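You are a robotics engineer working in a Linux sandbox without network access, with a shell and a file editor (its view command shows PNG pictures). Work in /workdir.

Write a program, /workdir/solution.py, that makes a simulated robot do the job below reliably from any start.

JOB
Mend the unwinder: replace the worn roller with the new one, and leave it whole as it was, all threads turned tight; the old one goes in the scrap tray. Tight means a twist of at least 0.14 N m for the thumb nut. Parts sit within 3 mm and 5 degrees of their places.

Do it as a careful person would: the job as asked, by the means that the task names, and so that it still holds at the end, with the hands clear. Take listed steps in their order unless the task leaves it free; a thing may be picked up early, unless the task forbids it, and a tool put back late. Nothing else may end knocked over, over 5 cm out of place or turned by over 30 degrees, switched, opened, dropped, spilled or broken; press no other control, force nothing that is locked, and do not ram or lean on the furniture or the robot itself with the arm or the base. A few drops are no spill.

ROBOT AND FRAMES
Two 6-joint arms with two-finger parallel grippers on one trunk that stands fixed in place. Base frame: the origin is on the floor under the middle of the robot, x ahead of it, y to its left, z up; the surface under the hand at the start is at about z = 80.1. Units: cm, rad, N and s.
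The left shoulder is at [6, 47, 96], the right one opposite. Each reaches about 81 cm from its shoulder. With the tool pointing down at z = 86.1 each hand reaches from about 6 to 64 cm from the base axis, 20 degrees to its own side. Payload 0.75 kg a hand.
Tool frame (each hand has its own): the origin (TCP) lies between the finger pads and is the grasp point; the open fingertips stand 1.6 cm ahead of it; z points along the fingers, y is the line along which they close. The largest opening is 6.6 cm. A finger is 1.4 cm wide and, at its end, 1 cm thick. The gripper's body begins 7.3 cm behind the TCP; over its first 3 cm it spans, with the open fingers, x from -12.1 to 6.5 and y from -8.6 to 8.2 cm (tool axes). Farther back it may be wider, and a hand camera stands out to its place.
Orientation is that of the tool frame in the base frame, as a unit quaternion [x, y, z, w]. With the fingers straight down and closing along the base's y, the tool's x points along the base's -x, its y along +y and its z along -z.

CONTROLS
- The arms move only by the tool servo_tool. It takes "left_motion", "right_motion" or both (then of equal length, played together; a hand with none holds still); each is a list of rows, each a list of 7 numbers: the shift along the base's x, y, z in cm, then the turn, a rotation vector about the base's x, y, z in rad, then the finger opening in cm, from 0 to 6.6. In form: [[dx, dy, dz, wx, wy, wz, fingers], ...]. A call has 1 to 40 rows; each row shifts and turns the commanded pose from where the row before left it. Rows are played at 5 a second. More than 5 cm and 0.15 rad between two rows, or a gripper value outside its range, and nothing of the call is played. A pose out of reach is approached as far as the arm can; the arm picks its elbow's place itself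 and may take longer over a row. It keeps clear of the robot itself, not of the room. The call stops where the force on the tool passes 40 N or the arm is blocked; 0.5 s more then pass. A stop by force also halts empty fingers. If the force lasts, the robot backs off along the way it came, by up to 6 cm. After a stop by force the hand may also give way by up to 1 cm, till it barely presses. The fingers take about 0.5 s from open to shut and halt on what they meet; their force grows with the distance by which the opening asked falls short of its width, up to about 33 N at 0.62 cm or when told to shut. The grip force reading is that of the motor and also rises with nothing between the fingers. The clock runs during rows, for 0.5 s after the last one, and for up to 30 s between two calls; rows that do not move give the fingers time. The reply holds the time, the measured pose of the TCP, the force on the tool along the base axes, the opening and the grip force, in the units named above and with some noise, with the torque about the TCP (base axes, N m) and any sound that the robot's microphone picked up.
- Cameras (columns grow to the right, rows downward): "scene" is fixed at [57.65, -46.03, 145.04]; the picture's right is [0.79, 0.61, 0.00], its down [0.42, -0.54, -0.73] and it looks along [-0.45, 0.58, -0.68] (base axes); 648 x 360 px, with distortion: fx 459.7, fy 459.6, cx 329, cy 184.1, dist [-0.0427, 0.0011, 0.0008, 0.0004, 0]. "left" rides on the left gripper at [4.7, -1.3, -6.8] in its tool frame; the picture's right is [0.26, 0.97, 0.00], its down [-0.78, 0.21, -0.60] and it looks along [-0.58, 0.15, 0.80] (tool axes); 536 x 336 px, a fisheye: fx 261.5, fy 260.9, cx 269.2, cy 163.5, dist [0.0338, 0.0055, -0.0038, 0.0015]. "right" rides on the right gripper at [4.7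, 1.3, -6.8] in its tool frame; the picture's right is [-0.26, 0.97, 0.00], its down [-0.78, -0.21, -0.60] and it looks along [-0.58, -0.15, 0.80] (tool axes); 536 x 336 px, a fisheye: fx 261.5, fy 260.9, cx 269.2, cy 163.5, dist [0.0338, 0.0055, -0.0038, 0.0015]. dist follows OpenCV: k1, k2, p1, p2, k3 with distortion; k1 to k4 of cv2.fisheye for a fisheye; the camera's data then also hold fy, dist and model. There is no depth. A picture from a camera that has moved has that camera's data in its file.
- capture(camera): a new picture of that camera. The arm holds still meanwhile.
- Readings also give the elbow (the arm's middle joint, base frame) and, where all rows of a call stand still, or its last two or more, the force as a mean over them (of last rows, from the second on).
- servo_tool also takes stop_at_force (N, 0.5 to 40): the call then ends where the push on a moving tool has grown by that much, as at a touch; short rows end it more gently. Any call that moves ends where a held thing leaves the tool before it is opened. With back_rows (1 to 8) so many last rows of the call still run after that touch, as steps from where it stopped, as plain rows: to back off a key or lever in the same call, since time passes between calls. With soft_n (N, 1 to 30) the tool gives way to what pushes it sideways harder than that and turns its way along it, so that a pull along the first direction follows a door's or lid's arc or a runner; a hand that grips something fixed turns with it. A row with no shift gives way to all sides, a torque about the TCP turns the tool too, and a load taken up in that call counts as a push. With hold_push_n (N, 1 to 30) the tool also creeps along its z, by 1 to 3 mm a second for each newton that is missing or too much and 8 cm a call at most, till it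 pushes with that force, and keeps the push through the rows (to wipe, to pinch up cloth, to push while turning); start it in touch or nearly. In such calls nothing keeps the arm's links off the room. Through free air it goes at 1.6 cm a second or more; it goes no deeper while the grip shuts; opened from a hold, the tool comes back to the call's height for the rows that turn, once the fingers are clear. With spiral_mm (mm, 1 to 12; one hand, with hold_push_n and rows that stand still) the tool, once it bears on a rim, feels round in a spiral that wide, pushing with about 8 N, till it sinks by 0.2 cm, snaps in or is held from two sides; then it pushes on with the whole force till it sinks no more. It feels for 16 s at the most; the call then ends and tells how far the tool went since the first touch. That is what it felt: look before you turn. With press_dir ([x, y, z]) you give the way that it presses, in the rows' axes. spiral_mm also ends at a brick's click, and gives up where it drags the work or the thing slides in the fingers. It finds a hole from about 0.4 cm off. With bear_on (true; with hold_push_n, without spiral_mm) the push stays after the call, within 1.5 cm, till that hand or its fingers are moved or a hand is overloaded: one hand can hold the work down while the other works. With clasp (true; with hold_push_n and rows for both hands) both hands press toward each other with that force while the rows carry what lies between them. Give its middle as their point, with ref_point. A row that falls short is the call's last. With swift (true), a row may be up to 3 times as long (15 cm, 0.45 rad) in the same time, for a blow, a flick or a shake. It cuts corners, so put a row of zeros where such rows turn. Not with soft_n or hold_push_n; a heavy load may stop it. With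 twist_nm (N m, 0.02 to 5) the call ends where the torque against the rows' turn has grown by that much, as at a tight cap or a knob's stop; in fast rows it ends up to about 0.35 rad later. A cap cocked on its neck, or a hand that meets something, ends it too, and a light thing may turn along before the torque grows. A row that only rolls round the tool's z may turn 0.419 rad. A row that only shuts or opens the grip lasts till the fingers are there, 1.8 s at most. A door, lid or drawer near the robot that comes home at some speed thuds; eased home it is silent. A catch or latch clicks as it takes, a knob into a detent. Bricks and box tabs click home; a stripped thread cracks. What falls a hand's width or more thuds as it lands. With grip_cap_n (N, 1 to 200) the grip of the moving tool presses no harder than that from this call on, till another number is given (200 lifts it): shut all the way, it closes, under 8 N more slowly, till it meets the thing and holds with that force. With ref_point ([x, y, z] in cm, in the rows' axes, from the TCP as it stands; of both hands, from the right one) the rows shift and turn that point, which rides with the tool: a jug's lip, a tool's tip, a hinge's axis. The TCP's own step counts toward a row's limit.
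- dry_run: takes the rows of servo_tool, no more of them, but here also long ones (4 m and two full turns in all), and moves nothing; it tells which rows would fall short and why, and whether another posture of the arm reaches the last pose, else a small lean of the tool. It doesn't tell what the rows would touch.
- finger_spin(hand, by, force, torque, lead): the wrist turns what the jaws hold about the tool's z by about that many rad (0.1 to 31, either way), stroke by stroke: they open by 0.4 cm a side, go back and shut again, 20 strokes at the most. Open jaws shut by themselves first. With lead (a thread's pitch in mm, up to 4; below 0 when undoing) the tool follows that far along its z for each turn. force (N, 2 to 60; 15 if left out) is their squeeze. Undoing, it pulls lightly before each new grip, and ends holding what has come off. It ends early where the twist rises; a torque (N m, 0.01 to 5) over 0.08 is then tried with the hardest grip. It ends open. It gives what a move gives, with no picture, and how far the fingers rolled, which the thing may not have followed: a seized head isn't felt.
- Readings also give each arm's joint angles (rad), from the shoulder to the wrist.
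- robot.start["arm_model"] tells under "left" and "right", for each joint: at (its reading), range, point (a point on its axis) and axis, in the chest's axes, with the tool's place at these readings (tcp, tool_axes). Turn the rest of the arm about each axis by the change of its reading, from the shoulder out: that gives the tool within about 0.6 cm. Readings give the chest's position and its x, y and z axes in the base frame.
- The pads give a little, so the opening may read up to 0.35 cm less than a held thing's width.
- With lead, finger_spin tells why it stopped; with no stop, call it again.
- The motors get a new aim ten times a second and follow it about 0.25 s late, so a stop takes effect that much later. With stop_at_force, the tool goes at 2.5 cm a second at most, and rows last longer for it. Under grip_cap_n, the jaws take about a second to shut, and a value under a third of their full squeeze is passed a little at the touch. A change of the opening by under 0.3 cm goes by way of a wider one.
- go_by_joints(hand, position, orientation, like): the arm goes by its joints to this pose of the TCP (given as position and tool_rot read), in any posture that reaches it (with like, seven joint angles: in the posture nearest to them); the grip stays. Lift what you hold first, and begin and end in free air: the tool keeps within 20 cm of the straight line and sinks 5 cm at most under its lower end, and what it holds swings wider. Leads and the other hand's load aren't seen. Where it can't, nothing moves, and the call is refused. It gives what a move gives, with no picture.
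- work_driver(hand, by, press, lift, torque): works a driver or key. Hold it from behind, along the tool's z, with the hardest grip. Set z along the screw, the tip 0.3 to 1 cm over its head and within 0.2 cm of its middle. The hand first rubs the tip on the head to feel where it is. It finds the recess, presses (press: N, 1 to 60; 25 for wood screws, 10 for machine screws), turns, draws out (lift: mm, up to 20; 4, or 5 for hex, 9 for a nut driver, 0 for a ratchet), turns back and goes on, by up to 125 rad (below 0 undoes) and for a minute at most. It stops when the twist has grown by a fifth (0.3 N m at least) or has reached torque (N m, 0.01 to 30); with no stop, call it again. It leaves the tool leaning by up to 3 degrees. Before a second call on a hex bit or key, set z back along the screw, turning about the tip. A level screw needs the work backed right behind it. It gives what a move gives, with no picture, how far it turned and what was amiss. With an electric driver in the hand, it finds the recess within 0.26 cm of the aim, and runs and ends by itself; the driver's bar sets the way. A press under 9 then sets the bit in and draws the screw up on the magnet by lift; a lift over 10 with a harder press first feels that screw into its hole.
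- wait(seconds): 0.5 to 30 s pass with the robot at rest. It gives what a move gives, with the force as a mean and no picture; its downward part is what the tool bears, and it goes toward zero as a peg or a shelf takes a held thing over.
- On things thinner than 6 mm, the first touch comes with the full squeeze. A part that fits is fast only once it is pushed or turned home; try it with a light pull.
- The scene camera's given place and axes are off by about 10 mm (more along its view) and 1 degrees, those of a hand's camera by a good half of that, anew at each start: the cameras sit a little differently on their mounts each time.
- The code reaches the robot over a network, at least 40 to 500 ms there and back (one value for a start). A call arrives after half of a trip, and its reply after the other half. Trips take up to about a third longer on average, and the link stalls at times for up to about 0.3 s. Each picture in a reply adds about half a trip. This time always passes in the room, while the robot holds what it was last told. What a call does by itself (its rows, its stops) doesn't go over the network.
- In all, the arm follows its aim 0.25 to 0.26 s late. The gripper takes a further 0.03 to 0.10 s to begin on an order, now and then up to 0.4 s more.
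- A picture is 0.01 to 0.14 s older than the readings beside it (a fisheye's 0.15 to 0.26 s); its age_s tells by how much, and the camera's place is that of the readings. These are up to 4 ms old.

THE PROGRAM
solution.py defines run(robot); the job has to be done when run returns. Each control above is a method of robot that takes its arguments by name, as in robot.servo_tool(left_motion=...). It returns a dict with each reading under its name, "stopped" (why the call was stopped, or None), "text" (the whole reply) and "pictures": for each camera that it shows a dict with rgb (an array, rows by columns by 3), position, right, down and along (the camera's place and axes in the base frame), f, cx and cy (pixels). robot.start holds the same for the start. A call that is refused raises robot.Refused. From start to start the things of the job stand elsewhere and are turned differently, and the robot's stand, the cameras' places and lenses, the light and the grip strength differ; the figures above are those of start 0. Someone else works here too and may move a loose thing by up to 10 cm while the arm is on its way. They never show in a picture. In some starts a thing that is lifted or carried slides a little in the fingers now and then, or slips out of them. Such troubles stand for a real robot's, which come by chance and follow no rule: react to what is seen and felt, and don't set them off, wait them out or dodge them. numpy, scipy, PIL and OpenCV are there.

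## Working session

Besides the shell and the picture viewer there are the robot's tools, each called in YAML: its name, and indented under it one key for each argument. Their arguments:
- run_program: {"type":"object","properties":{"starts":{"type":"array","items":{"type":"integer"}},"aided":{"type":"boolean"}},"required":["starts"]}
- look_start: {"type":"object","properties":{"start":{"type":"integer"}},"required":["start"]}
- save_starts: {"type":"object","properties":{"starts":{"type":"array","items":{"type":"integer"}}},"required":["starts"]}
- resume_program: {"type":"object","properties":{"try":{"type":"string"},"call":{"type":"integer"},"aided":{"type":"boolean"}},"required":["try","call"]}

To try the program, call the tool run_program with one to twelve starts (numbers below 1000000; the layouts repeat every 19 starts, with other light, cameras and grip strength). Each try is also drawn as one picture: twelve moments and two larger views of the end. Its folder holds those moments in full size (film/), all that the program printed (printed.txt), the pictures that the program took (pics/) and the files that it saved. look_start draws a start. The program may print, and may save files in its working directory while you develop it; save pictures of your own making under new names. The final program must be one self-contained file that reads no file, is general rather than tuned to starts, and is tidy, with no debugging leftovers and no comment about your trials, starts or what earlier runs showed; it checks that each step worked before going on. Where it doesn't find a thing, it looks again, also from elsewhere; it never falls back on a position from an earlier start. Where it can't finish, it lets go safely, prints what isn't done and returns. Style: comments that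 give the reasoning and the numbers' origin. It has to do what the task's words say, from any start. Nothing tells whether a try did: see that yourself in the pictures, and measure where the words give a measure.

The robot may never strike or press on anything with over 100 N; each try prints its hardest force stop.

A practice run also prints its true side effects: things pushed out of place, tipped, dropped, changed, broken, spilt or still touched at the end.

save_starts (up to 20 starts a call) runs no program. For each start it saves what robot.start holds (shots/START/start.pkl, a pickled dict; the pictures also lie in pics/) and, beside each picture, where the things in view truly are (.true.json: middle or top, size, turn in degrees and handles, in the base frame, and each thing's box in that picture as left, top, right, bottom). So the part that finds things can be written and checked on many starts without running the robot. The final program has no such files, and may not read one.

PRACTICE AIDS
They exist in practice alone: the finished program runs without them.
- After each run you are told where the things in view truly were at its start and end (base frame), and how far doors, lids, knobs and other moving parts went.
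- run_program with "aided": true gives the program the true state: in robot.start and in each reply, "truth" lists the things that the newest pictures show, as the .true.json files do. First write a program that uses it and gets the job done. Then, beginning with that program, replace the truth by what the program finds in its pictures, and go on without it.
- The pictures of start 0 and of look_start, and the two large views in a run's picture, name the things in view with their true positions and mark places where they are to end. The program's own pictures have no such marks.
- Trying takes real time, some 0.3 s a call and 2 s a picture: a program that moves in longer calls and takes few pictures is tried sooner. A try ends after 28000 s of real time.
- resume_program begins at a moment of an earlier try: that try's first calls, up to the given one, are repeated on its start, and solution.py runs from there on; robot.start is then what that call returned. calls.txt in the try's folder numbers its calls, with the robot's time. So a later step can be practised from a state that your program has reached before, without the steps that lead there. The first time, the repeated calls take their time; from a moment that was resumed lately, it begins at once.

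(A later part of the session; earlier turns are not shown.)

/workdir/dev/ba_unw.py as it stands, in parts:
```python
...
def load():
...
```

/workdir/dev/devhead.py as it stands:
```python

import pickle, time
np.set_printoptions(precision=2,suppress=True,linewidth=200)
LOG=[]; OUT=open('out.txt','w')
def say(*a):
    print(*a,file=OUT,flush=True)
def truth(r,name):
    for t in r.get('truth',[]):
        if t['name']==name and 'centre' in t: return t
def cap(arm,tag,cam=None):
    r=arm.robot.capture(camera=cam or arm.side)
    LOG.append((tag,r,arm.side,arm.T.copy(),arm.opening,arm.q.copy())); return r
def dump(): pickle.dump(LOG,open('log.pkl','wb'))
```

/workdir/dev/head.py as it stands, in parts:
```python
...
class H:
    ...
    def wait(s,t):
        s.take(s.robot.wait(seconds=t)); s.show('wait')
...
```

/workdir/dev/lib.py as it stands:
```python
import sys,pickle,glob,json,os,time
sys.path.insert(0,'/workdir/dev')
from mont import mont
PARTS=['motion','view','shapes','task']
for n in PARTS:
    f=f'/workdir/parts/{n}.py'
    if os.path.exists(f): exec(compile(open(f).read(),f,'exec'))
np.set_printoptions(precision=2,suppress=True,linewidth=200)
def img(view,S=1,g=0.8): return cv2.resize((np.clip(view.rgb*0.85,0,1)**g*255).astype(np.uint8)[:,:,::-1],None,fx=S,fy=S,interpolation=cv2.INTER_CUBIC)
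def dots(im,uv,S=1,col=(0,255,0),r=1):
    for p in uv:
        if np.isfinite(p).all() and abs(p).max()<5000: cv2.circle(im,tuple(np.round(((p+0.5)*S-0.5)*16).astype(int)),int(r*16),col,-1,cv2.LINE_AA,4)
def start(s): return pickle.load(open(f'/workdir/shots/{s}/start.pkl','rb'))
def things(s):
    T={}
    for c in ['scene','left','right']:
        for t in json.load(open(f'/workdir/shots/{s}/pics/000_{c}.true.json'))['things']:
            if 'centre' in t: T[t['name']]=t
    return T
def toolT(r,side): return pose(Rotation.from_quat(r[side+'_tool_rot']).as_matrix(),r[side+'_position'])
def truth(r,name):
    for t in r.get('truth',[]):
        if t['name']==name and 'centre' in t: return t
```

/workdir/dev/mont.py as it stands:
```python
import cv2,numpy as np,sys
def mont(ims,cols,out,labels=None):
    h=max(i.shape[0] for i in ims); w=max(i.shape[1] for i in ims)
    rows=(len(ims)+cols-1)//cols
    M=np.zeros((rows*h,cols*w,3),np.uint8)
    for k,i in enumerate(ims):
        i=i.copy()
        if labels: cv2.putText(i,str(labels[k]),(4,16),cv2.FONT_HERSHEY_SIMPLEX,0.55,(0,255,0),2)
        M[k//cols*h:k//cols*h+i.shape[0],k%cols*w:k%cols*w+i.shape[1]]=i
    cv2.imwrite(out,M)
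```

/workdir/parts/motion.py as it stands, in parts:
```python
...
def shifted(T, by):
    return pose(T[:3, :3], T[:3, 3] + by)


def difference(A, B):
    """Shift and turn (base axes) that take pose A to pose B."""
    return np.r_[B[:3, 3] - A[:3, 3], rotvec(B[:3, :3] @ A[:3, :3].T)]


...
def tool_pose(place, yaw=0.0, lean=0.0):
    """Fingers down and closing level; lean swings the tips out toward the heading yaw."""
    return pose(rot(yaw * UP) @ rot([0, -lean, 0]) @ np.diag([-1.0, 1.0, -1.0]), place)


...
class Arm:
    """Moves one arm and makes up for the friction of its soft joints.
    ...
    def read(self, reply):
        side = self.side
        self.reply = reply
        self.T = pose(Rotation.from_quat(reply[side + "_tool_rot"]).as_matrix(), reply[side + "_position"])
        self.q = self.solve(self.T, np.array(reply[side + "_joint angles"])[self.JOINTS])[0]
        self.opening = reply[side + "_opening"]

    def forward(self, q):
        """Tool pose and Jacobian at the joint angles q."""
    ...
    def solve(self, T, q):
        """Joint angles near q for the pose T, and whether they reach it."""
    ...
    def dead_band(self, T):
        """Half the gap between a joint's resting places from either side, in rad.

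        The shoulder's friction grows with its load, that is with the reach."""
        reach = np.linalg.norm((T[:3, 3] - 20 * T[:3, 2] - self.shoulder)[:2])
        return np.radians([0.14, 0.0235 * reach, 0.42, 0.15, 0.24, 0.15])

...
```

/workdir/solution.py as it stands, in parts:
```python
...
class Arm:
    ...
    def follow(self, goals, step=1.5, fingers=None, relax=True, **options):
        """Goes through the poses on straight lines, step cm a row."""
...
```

View /workdir/view/a.png

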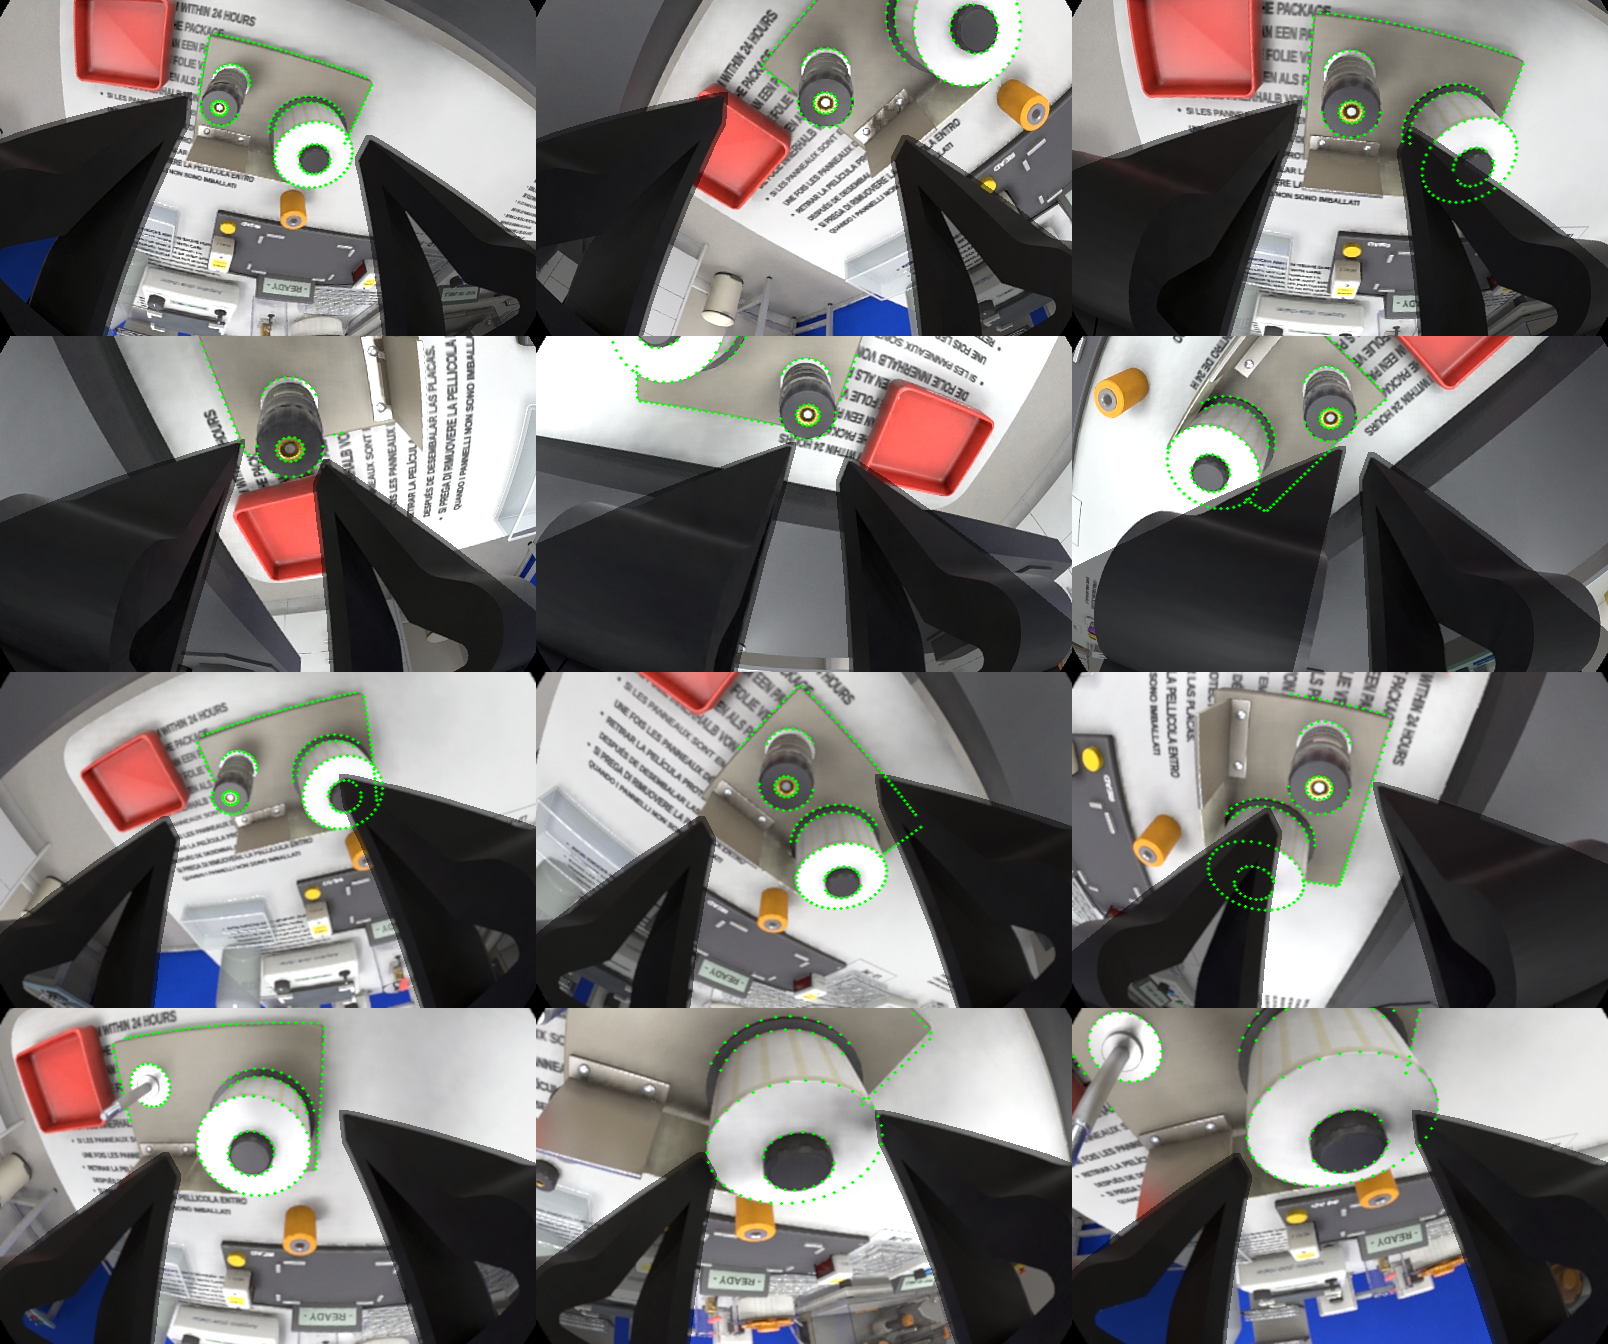

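```bash
cd /workdir
python3 - <<'E'
import pickle
L=pickle.load(open('runs/006_start0/log.pkl','rb'))
r=L[3][2]; print(r['text'][:1500]); print({k:v for k,v in r.items() if k not in('text','truth','pictures')})
d=pickle.load(open('shots/0/start.pkl','rb')); print(d['arm_model']['right'])
E
head -30 runs/008_start0/out.txt; grep wait runs/008*/out.txt
```

```text
t: 239.7
left_position: [30.05, 28.05, 105.58]
left_tool_rot: [-0.001, 1.0, -0.004, 0.003]
left_contact_force: [-0.4, 0.3, 0.4]
left_mean force: [-0.33, 0.1, -0.29]
left_torque: [0.01, 0.01, 0.01]
left_opening: 6.59
left_grasp_force: 0.0
left_joint angles: [0.667, -0.182, 0.0, 1.785, 0.003, 1.527, 0.667]
left_elbow: [6.11, 46.84, 126.66]
right_position: [40.12, -7.09, 84.56]
right_tool_rot: [-0.01, 1.0, 0.014, 0.019]
right_contact_force: [9.7, 4.4, 9.6]
right_mean force: [9.29, 3.96, 10.26]
right_torque: [-0.09, 0.27, -0.15]
right_opening: 2.81
right_grasp_force: 32.8
right_joint angles: [0.867, 0.688, 0.0, 1.255, -0.01, 1.154, 0.852]
right_elbow: [21.55, -29.1, 115.5]
right joints allow a turn about the tool's z of: [2.094, -3.84]
chest position: [-0.0, -0.01, 96.0]
chest axes: [[1.0, 0.0, -0.0001], [0.0, 1.0, 0.0], [0.0001, 0.0, 1.0]]
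{'stopped': None, 't': 239.7, 'left_position': [30.05, 28.05, 105.58], 'left_tool_rot': [-0.001, 1.0, -0.004, 0.003], 'left_contact_force': [-0.4, 0.3, 0.4], 'left_mean force': [-0.33, 0.1, -0.29], 'left_torque': [0.01, 0.01, 0.01], 'left_opening': 6.59, 'left_grasp_force': 0.0, 'left_joint angles': [0.667, -0.182, 0.0, 1.785, 0.003, 1.527, 0.667], 'left_elbow': [6.11, 46.84, 126.66], 'right_position': [40.12, -7.09, 84.56], 'right_tool_rot': [-0.01, 1.0, 0.014, 0.019], 'right_contact_force': [9.7, 4.4, 9.6], 'right_mean force': [9.29, 3.96, 10.26], 'right_torque': [-0.09, 0.27, -0.15], 'right_opening': 2.81, 'right_grasp_force': 32.8, 'right_joint angles': [0.867, 0.688, 0.0, 1.255, -0.01, 1.154, 0.852], 'right_elbow': [21.55, -29.1, 115.5], "right joints allow a turn about the tool's z of": [2.094, -3.84], 'chest position': [-0.0, -0.01, 96.0], 'chest axes': [[1.0, 0.0, -0.0001], [0.0, 1.0, 0.0], [0.0001, 0.0, 1.0]]}
{'at': [1.04144, 0.16005, 0.0, 1.31284, 0.00244, 1.67813, 1.03865], 'range': [[-3.05433, 3.05433], [-1.81514, 1.22173], [0.0, 0.0], [0.03491, 3.10669], [-3.05433, 3.05433], [-1.8326, 2.19911], [-3.05433, 3.05433]], 'point': [[6.0, -47.0, -4.8], [6.0, -47.0, 0.0], [6.0, -47.0, 0.0], [11.38, -37.8, 28.67], [21.44, -20.62, 30.62], [26.46, -12.03, 31.6], [26.39, -12.1, 21.13]], 'axis': [[0.0, 0.0, 1.0], [-0.8631, 0.5051, 0.0], [0.0, 0.0, 0.0], [-0.8631, 0.5051, 0.0], [0.5026, 0.859, 0.0978], [-0.8632, 0.5048, 0.0024], [-0.0068, -0.0069, -1.0]], 'slides': [False, False, False, False, False, False, False], 'tcp': [26.33, -12.17, 11.63], 'tool_axes': [[-1.0, -0.0022, 0.006], [-0.0023, 1.0, -0.0069], [-0.006, -0.0069, -1.0]]}
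left d [ -1.81 -30.35  -6.35] err [ 0.09  0.13 -0.83] [ 0.92 -0.57  0.11] 
left d [ 2.91 -3.13 -4.17] err [-0.1   0.05 -0.32] [ 0.56  2.36 -0.02] 
left d [ 0.1  -0.05 -1.68] err [-0.05 -0.07  0.73] [ 1.04 -1.57 -0.09] 
left d [ 0.05  0.07 -0.73] err [-0.1   0.01 -0.72] [1.87 2.07 0.07] 
left d [ 0.1  -0.01  2.72] err [-0.09 -0.1   0.03] [ 0.34  1.83 -0.06] 
left d [ 0.09  0.1  -0.03] err [-0.05 -0.09  0.81] [ 2.04  2.01 70.73] 
left d [ 0.05  0.09 -1.81] err [-0.31 -0.31  0.51] [ 3.85  1.76 -0.49] 
left d [ 0.31  0.31 -2.51] err [ 0.11  0.24 -0.01] [ 0.14 -0.01 -0.13] 
left d [-0.11 -0.24  1.01] err [-0.11 -0.13  0.04] [ 0.17 -0.59  0.08] 
left d [0.11 3.13 3.96] err [-0.03 -0.01  0.15] [-0.16  0.68  0.28] 
left d [ 0.03 -2.99 -5.15] err [ 0.18  0.01 -0.34] [ 0.1  -0.06 -0.11] 
left d [-0.16  0.89  1.63] err [-0.14  0.05  0.04] [-0.02  0.27 -0.03] 
left d [ 0.14 -0.05 -0.04] err [0.06 0.06 0.16] [-0.05 -0.1   0.37] 
left d [ 0.82 -1.34  0.4 ] err [-0.05 -0.04 -0.06] [ 0.15 -0.13 -0.13] 
left d [0.05 0.04 0.06] err [ 0.04 -0.02 -0.19] [-0.21 -0.03 -0.06] 
left d [-0.78  0.35  0.36] err [ 0.11 -0.15  0.07] [-0.15  0.06 -0.07] 
left d [-0.11  0.15 -0.07] err [-0.13  0.03 -0.04] [ 0.33 -0.23  0.06] 
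left d [-0.27  0.15  0.04] err [-0.11 -0.04  0.06] [-0.23  0.4   0.04] 
left d [ 0.11  0.04 -0.06] err [0.02 0.02 0.06] [ 0.16 -0.14 -0.22] 
left d [ 0.13 -0.01 -0.18] err [-0.    0.22 -0.21] [0.09 0.08 0.26] 
left d [ 0.   -0.22  0.21] err [-0.02 -0.09  0.32] [ 0.05 -0.04  0.02] 
left d [ 0.09 -0.23 -0.27] err [ 0.03 -0.03 -0.04] [-0.05  0.02  0.  ] 
left d [-0.03  0.03  0.04] err [ 0.01  0.06 -0.17] [-0.05  0.02  0.  ] 
left d [0.01 0.12 0.22] err [ 0.08  0.   -0.1 ] [ 0.12  0.04 -0.09] 
left d [-0.08  0.   -0.2 ] err [ 0.04 -0.11  0.2 ] [-0.07 -0.26 -0.12] 
left d [-0.04  0.11 -0.5 ] err [-0.04  0.23 -0.29] [0.06 0.22 0.08] 
left d [ 0.04 -0.23 -0.01] err [ 0.15 -0.04  0.31] [-0.17 -0.17  0.02] 
wait [ 0.17 -0.11  0.49]
right d [-1.63 29.72 -6.07] err [ 0.26  0.06 -0.45] [-0.46 -0.46 -0.23] 
right d [ 2.74 -3.06 -4.55] err [-0.28 -0.23 -0.36] [-0.36  1.93  0.14] 
runs/008_start0/out.txt:wait [ 0.17 -0.11  0.49]
runs/008_start0/out.txt:wait [0.12 0.06 0.09]
runs/008_start25/out.txt:wait [-0.04 -0.12 -0.19]
runs/008_start25/out.txt:wait [-0.09  0.01 -0.14]
runs/008_start30/out.txt:wait [ 0.04 -0.07  0.08]
runs/008_start30/out.txt:wait [ 0.04 -0.09  0.13]
runs/008_start9/out.txt:wait [-0.07  0.   -0.25]
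runs/008_start9/out.txt:wait [ 0.04  0.2  -0.04]
```

```bash
cd /workdir && cat parts/motion.py dev/devhead.py > solution.py && cat >> solution.py <<'E'
def run(robot):
    a=Arm(robot,'right')
    def rec(tag,Tc,r):
        a.read(r); LOG.append((tag,Tc.copy(),{k:v for k,v in r.items() if k not in('truth','pictures','text')}))
    rec('start',a.T,robot.start)
    rec('wait',a.T,robot.wait(seconds=1))
    def move(tag,Tc,Tn,n=1,still=3):
        d=difference(Tc,Tn)/n
        rec(tag,Tn,robot.servo_tool(right_motion=[[float(v) for v in d]+[6.6]]*n+[[0,0,0,0,0,0,6.6]]*still)); return Tn
    for P in ([32,-20,97],[38,-3,97],[25,-32,97]):
        Tc=tool_pose(P)
        r=robot.go_by_joints(hand='right',position=P,orientation=[0,1,0,0]); rec('gbj',Tc,r); say(r['text'][:300])
        rec('wait',Tc,robot.wait(seconds=3))
        qc=a.solve(Tc,a.q)[0]; band=a.dead_band(Tc)
        for sg,n in ((1,8),(0,1),(-1,16),(0,1),(1,16),(0,1),(-1,8)):
            for i in range(n):
                if sg==0: rec('wait',Tc,robot.wait(seconds=10)); continue
                qc=qc+sg*np.maximum(band*.3,np.radians(.1))*[1,1,-1,1,1,1]
                Tc=move('stair',Tc,a.forward(qc)[0])
        if P[0]==32:
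            Tc=move('pre',Tc,shifted(Tc,[0,0,-3]),6)
            for i in range(15): Tc=move('tiny',Tc,shifted(Tc,[0,0,-.02]))
            Tc=move('tinyrows',Tc,shifted(Tc,[0,0,-.3]),15)
            for i in range(6): Tc=move('mm',Tc,shifted(Tc,[0,0,-.1]))
            for i in range(4): Tc=move('zero',Tc,Tc)
            Tc=move('up',Tc,shifted(Tc,[0,0,4.2]),6)
    dump()
E
```

```text
(no output)
```

run_program:
  starts: [0]
  aided: true

```text
start 0: the program crashed; ended at 162 s after 83 calls; force stops 0; side effects: none; picture: runs/009_start0/film.png
truly, at the start (base frame, cm): new roller middle [42.0, 6.6, 82.0], turned -75.0 degrees; thumb nut middle [29.2, -3.3, 86.8], turned -90.0 degrees; worn roller middle [29.2, -3.3, 84.0], turned -90.0 degrees; scrap tray top [27.3, -14.3, 80.4], turned 93.0 degrees; unwinder middle [31.0, 1.5, 83.7], turned -90.0 degrees; read button middle [48.2, -0.2, 81.4], slid to -0.0 (shut 0.0, open 0.4); scrap tray middle [27.3, -14.3, 81.2], turned 93.0 degrees; reagent reservoir middle [52.0, -13.5, 81.5], turned -94.0 degrees; well plate lid middle [52.0, 33.8, 81.7], turned -93.0 degrees; six-well plate middle [52.0, 33.8, 81.0], turned -93.0 degrees; shaker power switch middle [67.4, 1.8, 86.1], turned to 0.0 degrees (shut 0.0, open 60.0); lab beaker middle [69.5, 11.5, 84.7], turned -90.0 degrees; barcode label middle [66.9, 17.6, 80.6], turned 1.0 degrees; wash bottle middle [63.5, -17.4, 90.5], turned 110.0 degrees; shaker speed dial middle [67.4, -9.6, 86.1], turned to 0.0 degrees (shut 0.0, open 300.0); twelve-well plate middle [66.8, 24.0, 81.0], turned -89.0 degrees
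truly, at the end (base frame, cm): new roller middle [42.0, 6.6, 82.0], turned -75.0 degrees; thumb nut middle [29.2, -3.3, 86.8], turned -90.0 degrees; worn roller middle [29.2, -3.3, 84.0], turned -90.0 degrees; scrap tray top [27.3, -14.3, 80.4], turned 93.0 degrees; scrap tray middle [27.3, -14.3, 81.2], turned 93.0 degrees; unwinder middle [31.0, 1.5, 83.7], turned -90.0 degrees; reagent reservoir middle [52.0, -13.5, 81.5], turned -94.0 degrees; read button middle [48.2, -0.2, 81.4], slid to -0.0 (shut 0.0, open 0.4); wash bottle middle [63.5, -17.4, 90.5], turned 110.0 degrees; well plate lid middle [52.0, 33.8, 81.7], turned -93.0 degrees; six-well plate middle [52.0, 33.8, 81.0], turned -93.0 degrees; shaker power switch middle [67.4, 1.8, 86.1], turned to 0.0 degrees (shut 0.0, open 60.0); shaker speed dial middle [67.4, -9.6, 86.1], turned to 0.0 degrees (shut 0.0, open 300.0); lab beaker middle [69.5, 11.5, 84.7], turned -90.0 degrees; barcode label middle [66.9, 17.6, 80.6], turned 1.0 degrees; twelve-well plate middle [66.8, 24.0, 81.0], turned -89.0 degrees
truly, parts that move: read button slides from 0 (shut) to 4 (open) mm: -0 at the start, -0 to -0 on the way, -0 at the end; shaker power switch turns from 0 (shut) to 60 (open) degrees: 0 at the start, 0 to 0 on the way, 0 at the end; shaker speed dial turns from 0 (shut) to 300 (open) degrees: 0 at the start, 0 to 0 on the way, 0 at the end
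Traceback (most recent call last):
  File "solution.py", line 204, in run
    r=robot.go_by_joints(hand='right',position=P,orientation=[0,1,0,0]); rec('gbj',Tc,r); say(r['text'][:300])
Refused: it found no way there; nothing moved
```

```bash
cd /workdir && python3 - <<'E'
s=open('solution.py').read()
s=s.replace("    a=Arm(robot,'right')\n","    a=Arm(robot,'right'); Arm(robot,'left').follow([tool_pose([28,32,104])],step=3)\n")
s=s.replace("        r=robot.go_by_joints(hand='right',position=P,orientation=[0,1,0,0]); rec('gbj',Tc,r); say(r['text'][:300])\n","""        try:
            r=robot.go_by_joints(hand='right',position=P,orientation=[0,1,0,0]); rec('gbj',Tc,r); say(r['text'][:300])
        except robot.Refused as e:
            say('refused',e); move('servo',LOG[-1][1],Tc,12)
""")
open('solution.py','w').write(s)
E
```

```text
(no output)
```

run_program:
  starts: [0]
  aided: true

```text
start 0: the program ran to its end; ended at 392 s after 189 calls; force stops 0; side effects: none; picture: runs/010_start0/film.png
truly, at the start (base frame, cm): new roller middle [42.0, 6.6, 82.0], turned -75.0 degrees; thumb nut middle [29.2, -3.3, 86.8], turned -90.0 degrees; worn roller middle [29.2, -3.3, 84.0], turned -90.0 degrees; scrap tray top [27.3, -14.3, 80.4], turned 93.0 degrees; unwinder middle [31.0, 1.5, 83.7], turned -90.0 degrees; read button middle [48.2, -0.2, 81.4], slid to -0.0 (shut 0.0, open 0.4); scrap tray middle [27.3, -14.3, 81.2], turned 93.0 degrees; reagent reservoir middle [52.0, -13.5, 81.5], turned -94.0 degrees; well plate lid middle [52.0, 33.8, 81.7], turned -93.0 degrees; six-well plate middle [52.0, 33.8, 81.0], turned -93.0 degrees; shaker power switch middle [67.4, 1.8, 86.1], turned to 0.0 degrees (shut 0.0, open 60.0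); lab beaker middle [69.5, 11.5, 84.7], turned -90.0 degrees; barcode label middle [66.9, 17.6, 80.6], turned 1.0 degrees; wash bottle middle [63.5, -17.4, 90.5], turned 110.0 degrees; shaker speed dial middle [67.4, -9.6, 86.1], turned to 0.0 degrees (shut 0.0, open 300.0); twelve-well plate middle [66.8, 24.0, 81.0], turned -89.0 degrees
truly, at the end (base frame, cm): new roller middle [42.0, 6.6, 82.0], turned -75.0 degrees; thumb nut middle [29.2, -3.3, 86.8], turned -90.0 degrees; worn roller middle [29.2, -3.3, 84.0], turned -90.0 degrees; scrap tray top [27.3, -14.3, 80.4], turned 93.0 degrees; scrap tray middle [27.3, -14.3, 81.2], turned 93.0 degrees; well plate lid middle [52.0, 33.8, 81.7], turned -93.0 degrees; six-well plate middle [52.0, 33.8, 81.0], turned -93.0 degrees; labeller power switch middle [52.8, 44.9, 83.9], turned to 60.0 degrees (shut 0.0, open 60.0); reagent reservoir middle [52.0, -13.5, 81.5], turned -94.0 degrees; unwinder middle [31.0, 1.5, 83.7], turned -90.0 degrees; read button middle [48.2, -0.2, 81.4], slid to -0.0 (shut 0.0, open 0.4); wash bottle middle [63.5, -17.4, 90.5], turned 110.0 degrees
truly, parts that move: read button slides from 0 (shut) to 4 (open) mm: -0 at the start, -0 to -0 on the way, -0 at the end; shaker power switch turns from 0 (shut) to 60 (open) degrees: 0 at the start, 0 to 0 on the way, 0 at the end; shaker speed dial turns from 0 (shut) to 300 (open) degrees: 0 at the start, 0 to 0 on the way, 0 at the end; labeller power switch turns from 0 (shut) to 60 (open) degrees: 60 at the start, 60 to 60 on the way, 60 at the end
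```

```bash
cd /workdir && grep -v '^left\|^right\|^t:\|^$' runs/010_start0/out.txt | cut -c1-200 | head; cat > /tmp/an.py <<'E'
exec(open('/workdir/dev/lib.py').read())
class R: start=start(0)
a=Arm(R,'right')
L=pickle.load(open('runs/010_start0/log.pkl','rb'))
prev=None
for i,(tag,Tc,r) in enumerate(L[:84]):
    a.read(r); qc=a.solve(Tc,a.q)[0]; J=a.forward(a.q)[1]
    F=np.r_[np.array(r.get('right_mean force',r['right_contact_force']))/100,r['right_torque']]
    tau=J.T@F
    q=np.array(r['right_joint angles'])[Arm.JOINTS]
    print(i,tag[:5],'lag',np.degrees(qc-a.q),'tau',-tau, difference(Tc,a.T)[:3])
E
python3 /tmp/an.py
```

```text
ri
0 start lag [0. 0. 0. 0. 0. 0.] tau [ 0.25 -0.64 -0.22  0.12  0.23  0.  ] [0. 0. 0.]
1 wait lag [ 0.07 -0.02  0.02 -0.16  0.03  0.06] tau [-0.09  0.03 -0.35  0.02 -0.29 -0.01] [0.01 0.02 0.  ]
2 gbj lag [-0.06 -2.27  0.37 -0.21 -0.53  0.11] tau [-0.28 -0.37  4.02 -0.07  2.73  0.03] [-0.07  0.09 -1.3 ]
3 wait lag [-0.07 -2.01 -0.13  0.12 -0.13  0.01] tau [ 0.02 -0.49  3.09 -0.03  2.25 -0.02] [-0.07 -0.07 -1.38]
4 stair lag [ 0.05 -1.72 -0.28  0.06 -0.03  0.18] tau [-0.04 -0.3   2.7   0.07  1.97  0.02] [-0.06 -0.14 -1.26]
5 stair lag [ 0.12 -1.4  -0.43  0.24  0.12  0.22] tau [ 0.23 -0.01  3.02  0.24  1.81  0.07] [-0.   -0.23 -1.13]
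6 stair lag [ 0.13 -1.11 -0.56  0.    0.2   0.45] tau [ 0.19 -1.33 -1.54  0.2  -0.09  0.06] [-0.08 -0.21 -1.  ]
7 stair lag [ 0.02 -0.82 -0.67 -0.09  0.11  0.04] tau [ 0.28 -0.7  -1.11  0.14 -0.18  0.01] [-0.22 -0.2  -0.87]
8 stair lag [ 0.04 -0.59 -0.72  0.01  0.16  0.07] tau [ 0.29 -0.63 -1.15  0.09 -0.62  0.02] [-0.19 -0.24 -0.74]
9 stair lag [ 0.09 -0.24 -0.89 -0.06  0.39  0.05] tau [ 0.05 -1.14 -3.2   0.17 -1.41  0.02] [-0.19 -0.25 -0.6 ]
10 stair lag [ 0.01 -0.15 -0.61  0.03  0.1   0.09] tau [ 0.32 -0.73 -3.86  0.14 -1.99  0.04] [-0.17 -0.21 -0.4 ]
11 stair lag [-0.01  0.14 -0.68  0.21  0.2  -0.07] tau [ 0.39  0.02 -2.04  0.16 -1.39  0.02] [-0.14 -0.24 -0.25]
12 wait lag [-0.05 -0.04 -0.61  0.13  0.23  0.02] tau [ 0.19  0.28 -1.19  0.08 -0.94  0.02] [-0.15 -0.17 -0.33]
13 stair lag [-0.21 -0.34 -0.43  0.11  0.03 -0.15] tau [ 0.05 -0.29 -2.08  0.03 -1.01  0.02] [-0.21 -0.08 -0.44]
14 stair lag [-0.27 -0.62 -0.29  0.01 -0.07 -0.22] tau [-0.2  -0.09 -0.52 -0.17 -0.26 -0.03] [-0.25 -0.   -0.55]
15 stair lag [-0.26 -0.84 -0.14 -0.09 -0.24 -0.32] tau [-0.34 -0.34 -0.66 -0.24 -0.04 -0.  ] [-0.25  0.03 -0.62]
16 stair lag [-0.3  -1.1  -0.05 -0.02 -0.32 -0.41] tau [-0.42  0.28  1.57 -0.3   0.75 -0.03] [-0.24  0.05 -0.74]
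17 stair lag [-0.27 -1.35  0.06 -0.11 -0.41 -0.38] tau [-0.33  0.27  1.62 -0.28  0.77 -0.05] [-0.23  0.07 -0.85]
18 stair lag [-0.23 -1.62  0.1  -0.03 -0.27 -0.39] tau [-0.21  0.41  3.38 -0.21  1.85 -0.05] [-0.14  0.09 -1.01]
19 stair lag [-0.19 -1.84  0.17 -0.13 -0.35 -0.36] tau [-0.32 -0.08  2.76 -0.32  2.02 -0.08] [-0.14  0.1  -1.12]
20 stair lag [-0.25 -2.08  0.26 -0.05 -0.45 -0.13] tau [-0.19  0.08  3.53 -0.24  2.19 -0.06] [-0.14  0.12 -1.23]
21 stair lag [-0.12 -2.12  0.03 -0.14 -0.1   0.01] tau [-0.3  -0.18  3.99 -0.13  2.65 -0.04] [-0.09  0.08 -1.37]
22 stair lag [-0.06 -2.03 -0.01  0.03 -0.14  0.1 ] tau [-0.18 -0.19  3.99 -0.16  2.57 -0.01] [-0.05 -0.01 -1.33]
23 stair lag [-0.18 -2.14  0.01 -0.07 -0.29 -0.02] tau [-0.21 -0.29  3.46 -0.17  2.44  0.  ] [-0.15  0.05 -1.39]
24 stair lag [-0.17 -2.18  0.04  0.09 -0.28 -0.08] tau [-0.32 -0.74  2.76 -0.1   2.01 -0.03] [-0.09  0.02 -1.4 ]
25 stair lag [-0.16 -2.26  0.21 -0.01 -0.45 -0.07] tau [-0.34 -0.41  3.3  -0.11  2.32 -0.02] [-0.09  0.06 -1.37]
26 stair lag [-0.12 -2.22  0.23  0.07 -0.41  0.03] tau [-0.11 -0.17  3.96 -0.1   2.52  0.01] [-0.04  0.05 -1.33]
27 stair lag [-0.21 -2.45  0.32 -0.03 -0.52 -0.06] tau [-0.2  -0.38  3.51 -0.16  2.49 -0.01] [-0.09  0.12 -1.43]
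28 stair lag [-0.13 -2.3   0.23  0.13 -0.41  0.06] tau [-0.11 -0.07  4.12 -0.1   2.58 -0.01] [-0.02  0.04 -1.38]
29 wait lag [-0.18 -1.98 -0.03  0.21 -0.23 -0.13] tau [ 0.02 -0.34  2.94  0.06  2.09  0.03] [-0.07 -0.01 -1.3 ]
30 stair lag [-0.05 -1.71 -0.14  0.14 -0.15  0.04] tau [ 0.14 -0.58  1.58  0.13  1.24  0.01] [-0.05 -0.07 -1.18]
31 stair lag [ 0.09 -1.33 -0.37 -0.01  0.03  0.15] tau [ 0.12 -0.42  0.59  0.13  0.94 -0.01] [-0.07 -0.14 -1.05]
32 stair lag [ 0.17 -1.08 -0.44  0.09  0.08  0.23] tau [ 0.11 -0.45  0.32  0.2   0.29  0.07] [-0.02 -0.22 -0.93]
33 stair lag [ 0.25 -0.81 -0.55  0.19  0.17  0.3 ] tau [ 0.19 -0.33  0.5   0.21  0.38  0.05] [ 0.02 -0.3  -0.81]
34 stair lag [ 0.35 -0.58 -0.57  0.04  0.12  0.48] tau [ 0.06 -0.58 -1.44  0.14 -0.62  0.06] [ 0.01 -0.33 -0.67]
35 stair lag [ 0.21 -0.29 -0.7   0.22  0.26  0.43] tau [ 0.34 -0.64 -2.27  0.25 -1.28  0.05] [-0.03 -0.33 -0.54]
36 stair lag [ 0.39 -0.12 -0.7  -0.1   0.26  0.51] tau [ 0.13 -0.56 -3.58  0.05 -1.88  0.04] [-0.02 -0.34 -0.43]
37 stair lag [ 0.31 -0.02 -0.69 -0.09  0.31  0.45] tau [ 0.39 -0.54 -3.54  0.15 -1.92 -0.01] [-0.04 -0.29 -0.36]
38 stair lag [ 0.08 -0.09 -0.51  0.17 -0.06  0.18] tau [ 0.32 -0.68 -3.88  0.16 -2.02  0.01] [-0.11 -0.27 -0.31]
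39 stair lag [ 0.01 -0.05 -0.6   0.26  0.07  0.11] tau [ 0.23 -0.3  -3.05  0.16 -2.07  0.05] [-0.12 -0.26 -0.33]
40 stair lag [ 0.16 -0.03 -0.65 -0.07  0.1   0.26] tau [ 0.19 -0.17 -2.89  0.06 -1.77 -0.02] [-0.14 -0.26 -0.34]
41 stair lag [ 0.05 -0.08 -0.64  0.19  0.22  0.11] tau [ 0.27 -0.46 -3.21  0.1  -2.05  0.01] [-0.1  -0.24 -0.37]
42 stair lag [ 0.11  0.03 -0.68  0.21  0.31  0.3 ] tau [ 0.27 -0.6  -3.64  0.15 -2.09  0.01] [-0.06 -0.26 -0.32]
43 stair lag [ 0.23 -0.21 -0.52 -0.04  0.14  0.41] tau [ 0.13 -0.86 -3.94  0.03 -2.06  0.  ] [-0.05 -0.24 -0.39]
44 stair lag [ 0.11  0.08 -0.65  0.14  0.31  0.27] tau [ 0.31  0.19 -1.52  0.09 -1.21  0.01] [-0.06 -0.24 -0.27]
45 stair lag [ 0.08 -0.05 -0.62  0.3   0.08  0.23] tau [ 0.27 -0.72 -3.93  0.21 -2.05  0.05] [-0.08 -0.31 -0.34]
46 wait lag [ 0.02 -0.18 -0.43  0.21  0.1   0.19] tau [ 0.19 -0.24 -2.45  0.16 -1.43  0.03] [-0.06 -0.19 -0.33]
47 stair lag [-0.08 -0.44 -0.3   0.11 -0.    0.09] tau [-0.2  -0.12 -1.87 -0.06 -1.    0.03] [-0.11 -0.1  -0.44]
48 stair lag [-0.15 -0.79 -0.09  0.01 -0.26 -0.1 ] tau [-0.02  0.6   1.43 -0.07  0.6   0.02] [-0.17 -0.03 -0.56]
49 stair lag [-0.2  -1.   -0.09  0.08 -0.14 -0.31] tau [-0.32  0.78  2.47 -0.3   1.01 -0.06] [-0.14  0.01 -0.7 ]
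50 stair lag [-0.21 -1.26  0.   -0.01 -0.21 -0.32] tau [-0.28  0.1   0.97 -0.29  0.56 -0.08] [-0.15  0.05 -0.82]
51 stair lag [-0.21 -1.47  0.1  -0.11 -0.34 -0.32] tau [-0.34 -0.3   1.09 -0.3   1.17 -0.02] [-0.17  0.08 -0.91]
52 stair lag [-0.2  -1.81  0.14 -0.05 -0.44 -0.48] tau [-0.34  0.15  3.47 -0.28  2.15 -0.05] [-0.16  0.05 -1.11]
53 stair lag [-0.16 -2.06  0.27 -0.14 -0.56 -0.43] tau [-0.29 -0.44  1.85 -0.24  1.4  -0.02] [-0.14  0.07 -1.21]
54 stair lag [-0.22 -2.19  0.17  0.12 -0.25 -0.14] tau [-0.26 -0.15  3.99 -0.22  2.67 -0.03] [-0.07  0.08 -1.35]
55 pre lag [-0.17 -0.34  0.19  0.16 -0.34 -0.11] tau [-0.1   1.5   1.62 -0.07  0.05 -0.01] [-0.06  0.02 -0.13]
56 tiny lag [-0.14 -0.37  0.18  0.07 -0.38 -0.05] tau [ 0.15  1.3   1.28 -0.03 -0.05 -0.06] [-0.08  0.01 -0.15]
57 tiny lag [-0.16 -0.33  0.1   0.07 -0.33 -0.07] tau [ 0.12  1.32  1.17 -0.02 -0.1  -0.01] [-0.11  0.   -0.17]
58 tiny lag [-0.16 -0.32  0.05  0.07 -0.3  -0.07] tau [ 0.08  1.06  0.84 -0.08 -0.17 -0.06] [-0.12 -0.01 -0.18]
59 tiny lag [-0.17 -0.34  0.06  0.07 -0.29 -0.08] tau [-0.02  1.45  1.65 -0.09  0.11 -0.03] [-0.12  0.   -0.19]
60 tiny lag [-0.16 -0.31 -0.    0.07 -0.26 -0.07] tau [-0.01  1.31  1.34 -0.07  0.06 -0.02] [-0.13 -0.02 -0.2 ]
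61 tiny lag [-0.18 -0.25 -0.06  0.07 -0.26 -0.09] tau [-0.08  1.15  0.86 -0.16 -0.12 -0.07] [-0.16 -0.03 -0.19]
62 tiny lag [-0.17 -0.29 -0.01  0.07 -0.27 -0.08] tau [-0.21  0.97  0.28 -0.21 -0.56 -0.05] [-0.14 -0.02 -0.19]
63 tiny lag [-0.16 -0.31 -0.    0.07 -0.26 -0.07] tau [ 0.    1.32  1.52 -0.1   0.1  -0.04] [-0.13 -0.02 -0.2 ]
64 tiny lag [-0.11 -0.31 -0.05  0.07 -0.2  -0.02] tau [ 0.01  1.28  1.32 -0.03  0.03  0.  ] [-0.11 -0.05 -0.23]
65 tiny lag [-0.1  -0.31 -0.08  0.08 -0.18 -0.01] tau [-0.02  0.92  0.08 -0.06 -0.65 -0.03] [-0.11 -0.06 -0.24]
66 tiny lag [-0.1  -0.31 -0.08  0.08 -0.18 -0.01] tau [ 0.05  0.86 -0.16 -0.06 -0.77 -0.01] [-0.11 -0.06 -0.24]
67 tiny lag [-0.12 -0.35 -0.    0.07 -0.21 -0.03] tau [-0.01  0.82 -0.12 -0.03 -0.7  -0.02] [-0.1  -0.03 -0.23]
68 tiny lag [-0.12 -0.39  0.01  0.07 -0.19 -0.03] tau [-0.01  1.43  1.77 -0.04  0.19  0.  ] [-0.09 -0.02 -0.25]
69 tiny lag [-0.08 -0.31 -0.11  0.08 -0.16  0.  ] tau [-0.06  1.25  1.49 -0.08  0.15 -0.04] [-0.11 -0.07 -0.25]
70 tiny lag [-0.13 -0.34 -0.08  0.16 -0.23 -0.07] tau [ 0.01  1.17  1.21 -0.04  0.05 -0.01] [-0.12 -0.08 -0.26]
71 tinyr lag [-0.11 -0.15 -0.07  0.08 -0.19 -0.02] tau [-0.09  1.34  0.61 -0.09 -0.53 -0.05] [-0.11 -0.05 -0.13]
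72 mm lag [-0.11 -0.1  -0.14  0.08 -0.17 -0.02] tau [-0.26  1.56  1.52 -0.17  0.01 -0.03] [-0.13 -0.07 -0.13]
73 mm lag [-0.08 -0.02 -0.12  0.08 -0.27  0.01] tau [-0.3   1.43  1.17 -0.2  -0.17 -0.06] [-0.13 -0.1  -0.07]
74 mm lag [-0.09 -0.03 -0.11  0.17 -0.19 -0.04] tau [-0.12  1.84  1.66 -0.08 -0.05 -0.01] [-0.09 -0.09 -0.07]
75 mm lag [-0.03 -0.14 -0.02  0.08 -0.25  0.05] tau [-0.05  1.14  0.02 -0.08 -0.84 -0.01] [-0.07 -0.08 -0.1 ]
76 mm lag [-0.11 -0.15 -0.    0.17 -0.17 -0.06] tau [-0.08  1.37  0.79 -0.07 -0.35 -0.01] [-0.06 -0.04 -0.1 ]
77 mm lag [-0.07 -0.13 -0.01  0.17 -0.19 -0.03] tau [-0.23  1.78  1.61 -0.17 -0.06 -0.04] [-0.05 -0.06 -0.09]
78 zero lag [-0.11 -0.17 -0.03  0.26 -0.2  -0.1 ] tau [-0.38  1.57  1.24 -0.25 -0.17 -0.03] [-0.06 -0.08 -0.13]
79 zero lag [-0.03 -0.23 -0.02  0.17 -0.24  0.02] tau [-0.23  1.29  0.83 -0.18 -0.29 -0.07] [-0.05 -0.1  -0.16]
80 zero lag [-0.02 -0.22 -0.1   0.17 -0.17  0.03] tau [-0.22  1.17  0.62 -0.17 -0.38 -0.03] [-0.06 -0.12 -0.19]
81 zero lag [-0.01 -0.22 -0.13  0.17 -0.15  0.04] tau [-0.23  1.08  0.49 -0.16 -0.38 -0.05] [-0.06 -0.13 -0.2 ]
82 up lag [-0.08 -1.98 -0.79  0.12  0.17 -0.11] tau [-0.02 -2.54 -1.26  0.09  0.75  0.03] [-0.24 -0.23 -1.68]
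83 gbj lag [ 0.26 -0.22 -0.9   0.04  0.3   0.38] tau [ 0.07 -3.09 -5.75  0.13 -4.34  0.01] [ 0.11 -0.29 -0.68]
```

```bash
cd /workdir && cat > /tmp/an.py <<'E'
exec(open('/workdir/dev/lib.py').read())
class R: start=start(0)
a=Arm(R,'right')
L=pickle.load(open('runs/010_start0/log.pkl','rb'))
starts=[i for i,l in enumerate(L) if l[0] in('gbj','servo')]
print([(i,L[i][0]) for i in starts])
def lag(i):
    tag,Tc,r=L[i]; a.read(r); q=np.array(r['right_joint angles'])[Arm.JOINTS]
    return np.degrees(a.solve(Tc,a.q)[0]-q), np.degrees(a.q-q), difference(a.forward(q)[0],a.T)
for s in starts:
    neg=np.array([lag(s+i)[0] for i in range(21,27)]); pos=np.array([lag(s+i)[0] for i in range(38,44)])
    w=a.T[:3,3]-20*a.T[:3,2]; e=np.array(L[s][2]['right_elbow'])
    print('reach',np.linalg.norm((w-a.shoulder)[:2]).round(1),'fore',np.linalg.norm((w-e)[:2]).round(1))
    print(' mid',(pos.mean(0)+neg.mean(0))/2,'half',(pos.mean(0)-neg.mean(0))/2,'sd',pos.std(0),neg.std(0))
    d=np.array([lag(s+i)[2] for i in range(2,44)]); print(' fk err',d.mean(0)[:3],d.std(0)[:3],np.degrees(d.mean(0)[3:]),np.degrees(d.std(0)[3:]))
s=starts[1]
for i in range(s+8,s+32):
    r=L[i][2]; print(L[i][0],np.degrees(np.array(r['right_joint angles'])[Arm.JOINTS]-np.array(L[s][2]['right_joint angles'])[Arm.JOINTS]),lag(i)[0],np.array(r['right_position']))
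E
python3 /tmp/an.py
```

```text
[(2, 'gbj'), (83, 'gbj'), (136, 'gbj')]
reach 38.3 fore 28.4
 mid [-0.03 -1.07 -0.32  0.09 -0.07  0.11] half [ 0.13  1.11 -0.41  0.06  0.28  0.13] sd [0.05 0.1  0.05 0.08 0.09 0.05] [0.05 0.09 0.07 0.09 0.07 0.04]
 fk err [ 0.02  0.02 -0.01] [0.02 0.03 0.03] [ 0.01 -0.    0.01] [0.06 0.06 0.06]
reach 55.6 fore 31.0
 mid [ 0.   -1.62 -0.44 -0.03  0.05  0.07] half [ 0.13  1.05  0.31  0.13 -0.08  0.11] sd [0.06 0.11 0.14 0.05 0.08 0.07] [0.01 0.22 0.15 0.08 0.25 0.05]
 fk err [-0.    0.02  0.  ] [0.03 0.03 0.04] [-0.   -0.01  0.01] [0.07 0.06 0.07]
reach 24.7 fore 28.4
 mid [ 0.03 -0.55 -0.33 -0.   -0.04  0.07] half [ 0.11  0.76 -0.37  0.12  0.2   0.14] sd [0.1  0.18 0.07 0.13 0.15 0.15] [0.14 0.16 0.1  0.13 0.14 0.33]
 fk err [0.01 0.02 0.  ] [0.02 0.02 0.02] [ 0.03  0.01 -0.02] [0.08 0.05 0.07]
stair [ 0.92  3.04 -1.09  0.69  0.74  0.8 ] [ 0.07 -0.45 -0.82  0.05  0.34  0.24] [37.29 -2.58 94.12]
stair [ 0.92  3.44 -1.32  0.8   0.92  0.8 ] [ 0.17 -0.47 -0.72  0.04  0.27  0.34] [37.21 -2.55 93.86]
wait [ 1.03  3.61 -1.6   0.8   1.03  0.8 ] [ 0.05 -0.64 -0.43  0.04  0.16  0.34] [37.18 -2.47 93.8 ]
stair [ 1.03  3.61 -2.41  0.8   1.83  0.8 ] [-0.05 -1.02  0.5  -0.06 -0.75  0.24] [37.18 -2.51 94.14]
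stair [ 0.92  3.61 -1.78  0.8   1.2   0.8 ] [-0.03 -1.41 -0.   -0.16 -0.22  0.14] [37.25 -2.56 93.83]
stair [ 0.8   3.61 -1.78  0.8   1.2   0.74] [-0.02 -1.79  0.12 -0.26 -0.32  0.1 ] [37.31 -2.59 93.86]
stair [ 0.8   3.61 -1.89  0.69  1.03  0.63] [-0.12 -2.18  0.36 -0.25 -0.25  0.11] [37.5  -2.56 93.96]
stair [ 0.69  3.61 -1.89  0.69  1.03  0.63] [-0.1  -2.56  0.49 -0.35 -0.35  0.01] [37.52 -2.58 93.97]
stair [ 0.52  3.5  -1.6   0.52  0.92  0.4 ] [-0.03 -2.83  0.33 -0.28 -0.33  0.14] [37.64 -2.74 93.86]
stair [ 0.52  3.5  -1.38  0.29  0.8   0.4 ] [-0.13 -3.22  0.23 -0.15 -0.32  0.04] [37.71 -2.84 93.8 ]
stair [ 0.4   2.64 -0.63  0.29  0.4   0.34] [-0.12 -2.74 -0.39 -0.25 -0.02  0.  ] [37.77 -2.99 94.22]
stair [ 0.29  2.41 -0.63 -0.11  0.34  0.34] [-0.1  -2.89 -0.26  0.05 -0.06 -0.1 ] [37.92 -3.09 94.33]
stair [ 0.29  1.83 -0.52 -0.11  0.34  0.23] [-0.2  -2.7  -0.25 -0.05 -0.16 -0.08] [37.97 -3.14 94.89]
stair [ 0.11  1.2   0.29 -0.11 -0.17  0.11] [-0.13 -2.46 -0.93 -0.15  0.25 -0.07] [38.07 -3.27 95.09]
stair [ 0.    1.2   0.11 -0.11  0.23 -0.06] [-0.12 -2.84 -0.63 -0.25 -0.25  0.  ] [38.12 -3.4  95.21]
stair [-0.11  0.4   0.4  -0.4  -0.46 -0.17] [-0.1  -2.42 -0.79 -0.06  0.34  0.02] [38.34 -3.44 95.72]
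stair [-0.17  0.11  0.69 -0.4  -0.69 -0.17] [-0.14 -2.52 -0.95 -0.16  0.47 -0.08] [38.37 -3.46 95.97]
stair [-0.29  0.    0.57 -0.4  -0.4  -0.34] [-0.13 -2.79 -0.71 -0.26  0.08 -0.01] [38.47 -3.64 96.06]
stair [-0.4  -0.17  0.52 -0.69 -0.29 -0.34] [-0.12 -3.   -0.52 -0.07 -0.13 -0.11] [38.56 -3.69 96.26]
wait [-0.4  -0.69  0.57 -0.69 -0.4  -0.34] [-0.12 -2.48 -0.58 -0.07 -0.02 -0.11] [38.64 -3.74 96.73]
stair [-0.46 -0.69  0.69 -0.57 -0.69 -0.34] [ 0.04 -2.1  -0.83 -0.09  0.37 -0.01] [38.63 -3.64 96.71]
stair [-0.4  -0.69 -0.11 -0.57  0.   -0.34] [ 0.08 -1.72 -0.15  0.01 -0.21  0.09] [38.62 -3.63 97.14]
stair [-0.4  -0.69 -0.11 -0.57 -0.06 -0.34] [ 0.18 -1.33 -0.28  0.11 -0.06  0.19] [38.6  -3.58 97.13]
stair [-0.29 -0.8   0.29 -0.57 -0.46 -0.29] [ 0.17 -0.83 -0.81  0.21  0.44  0.23] [38.54 -3.53 96.9 ]
```

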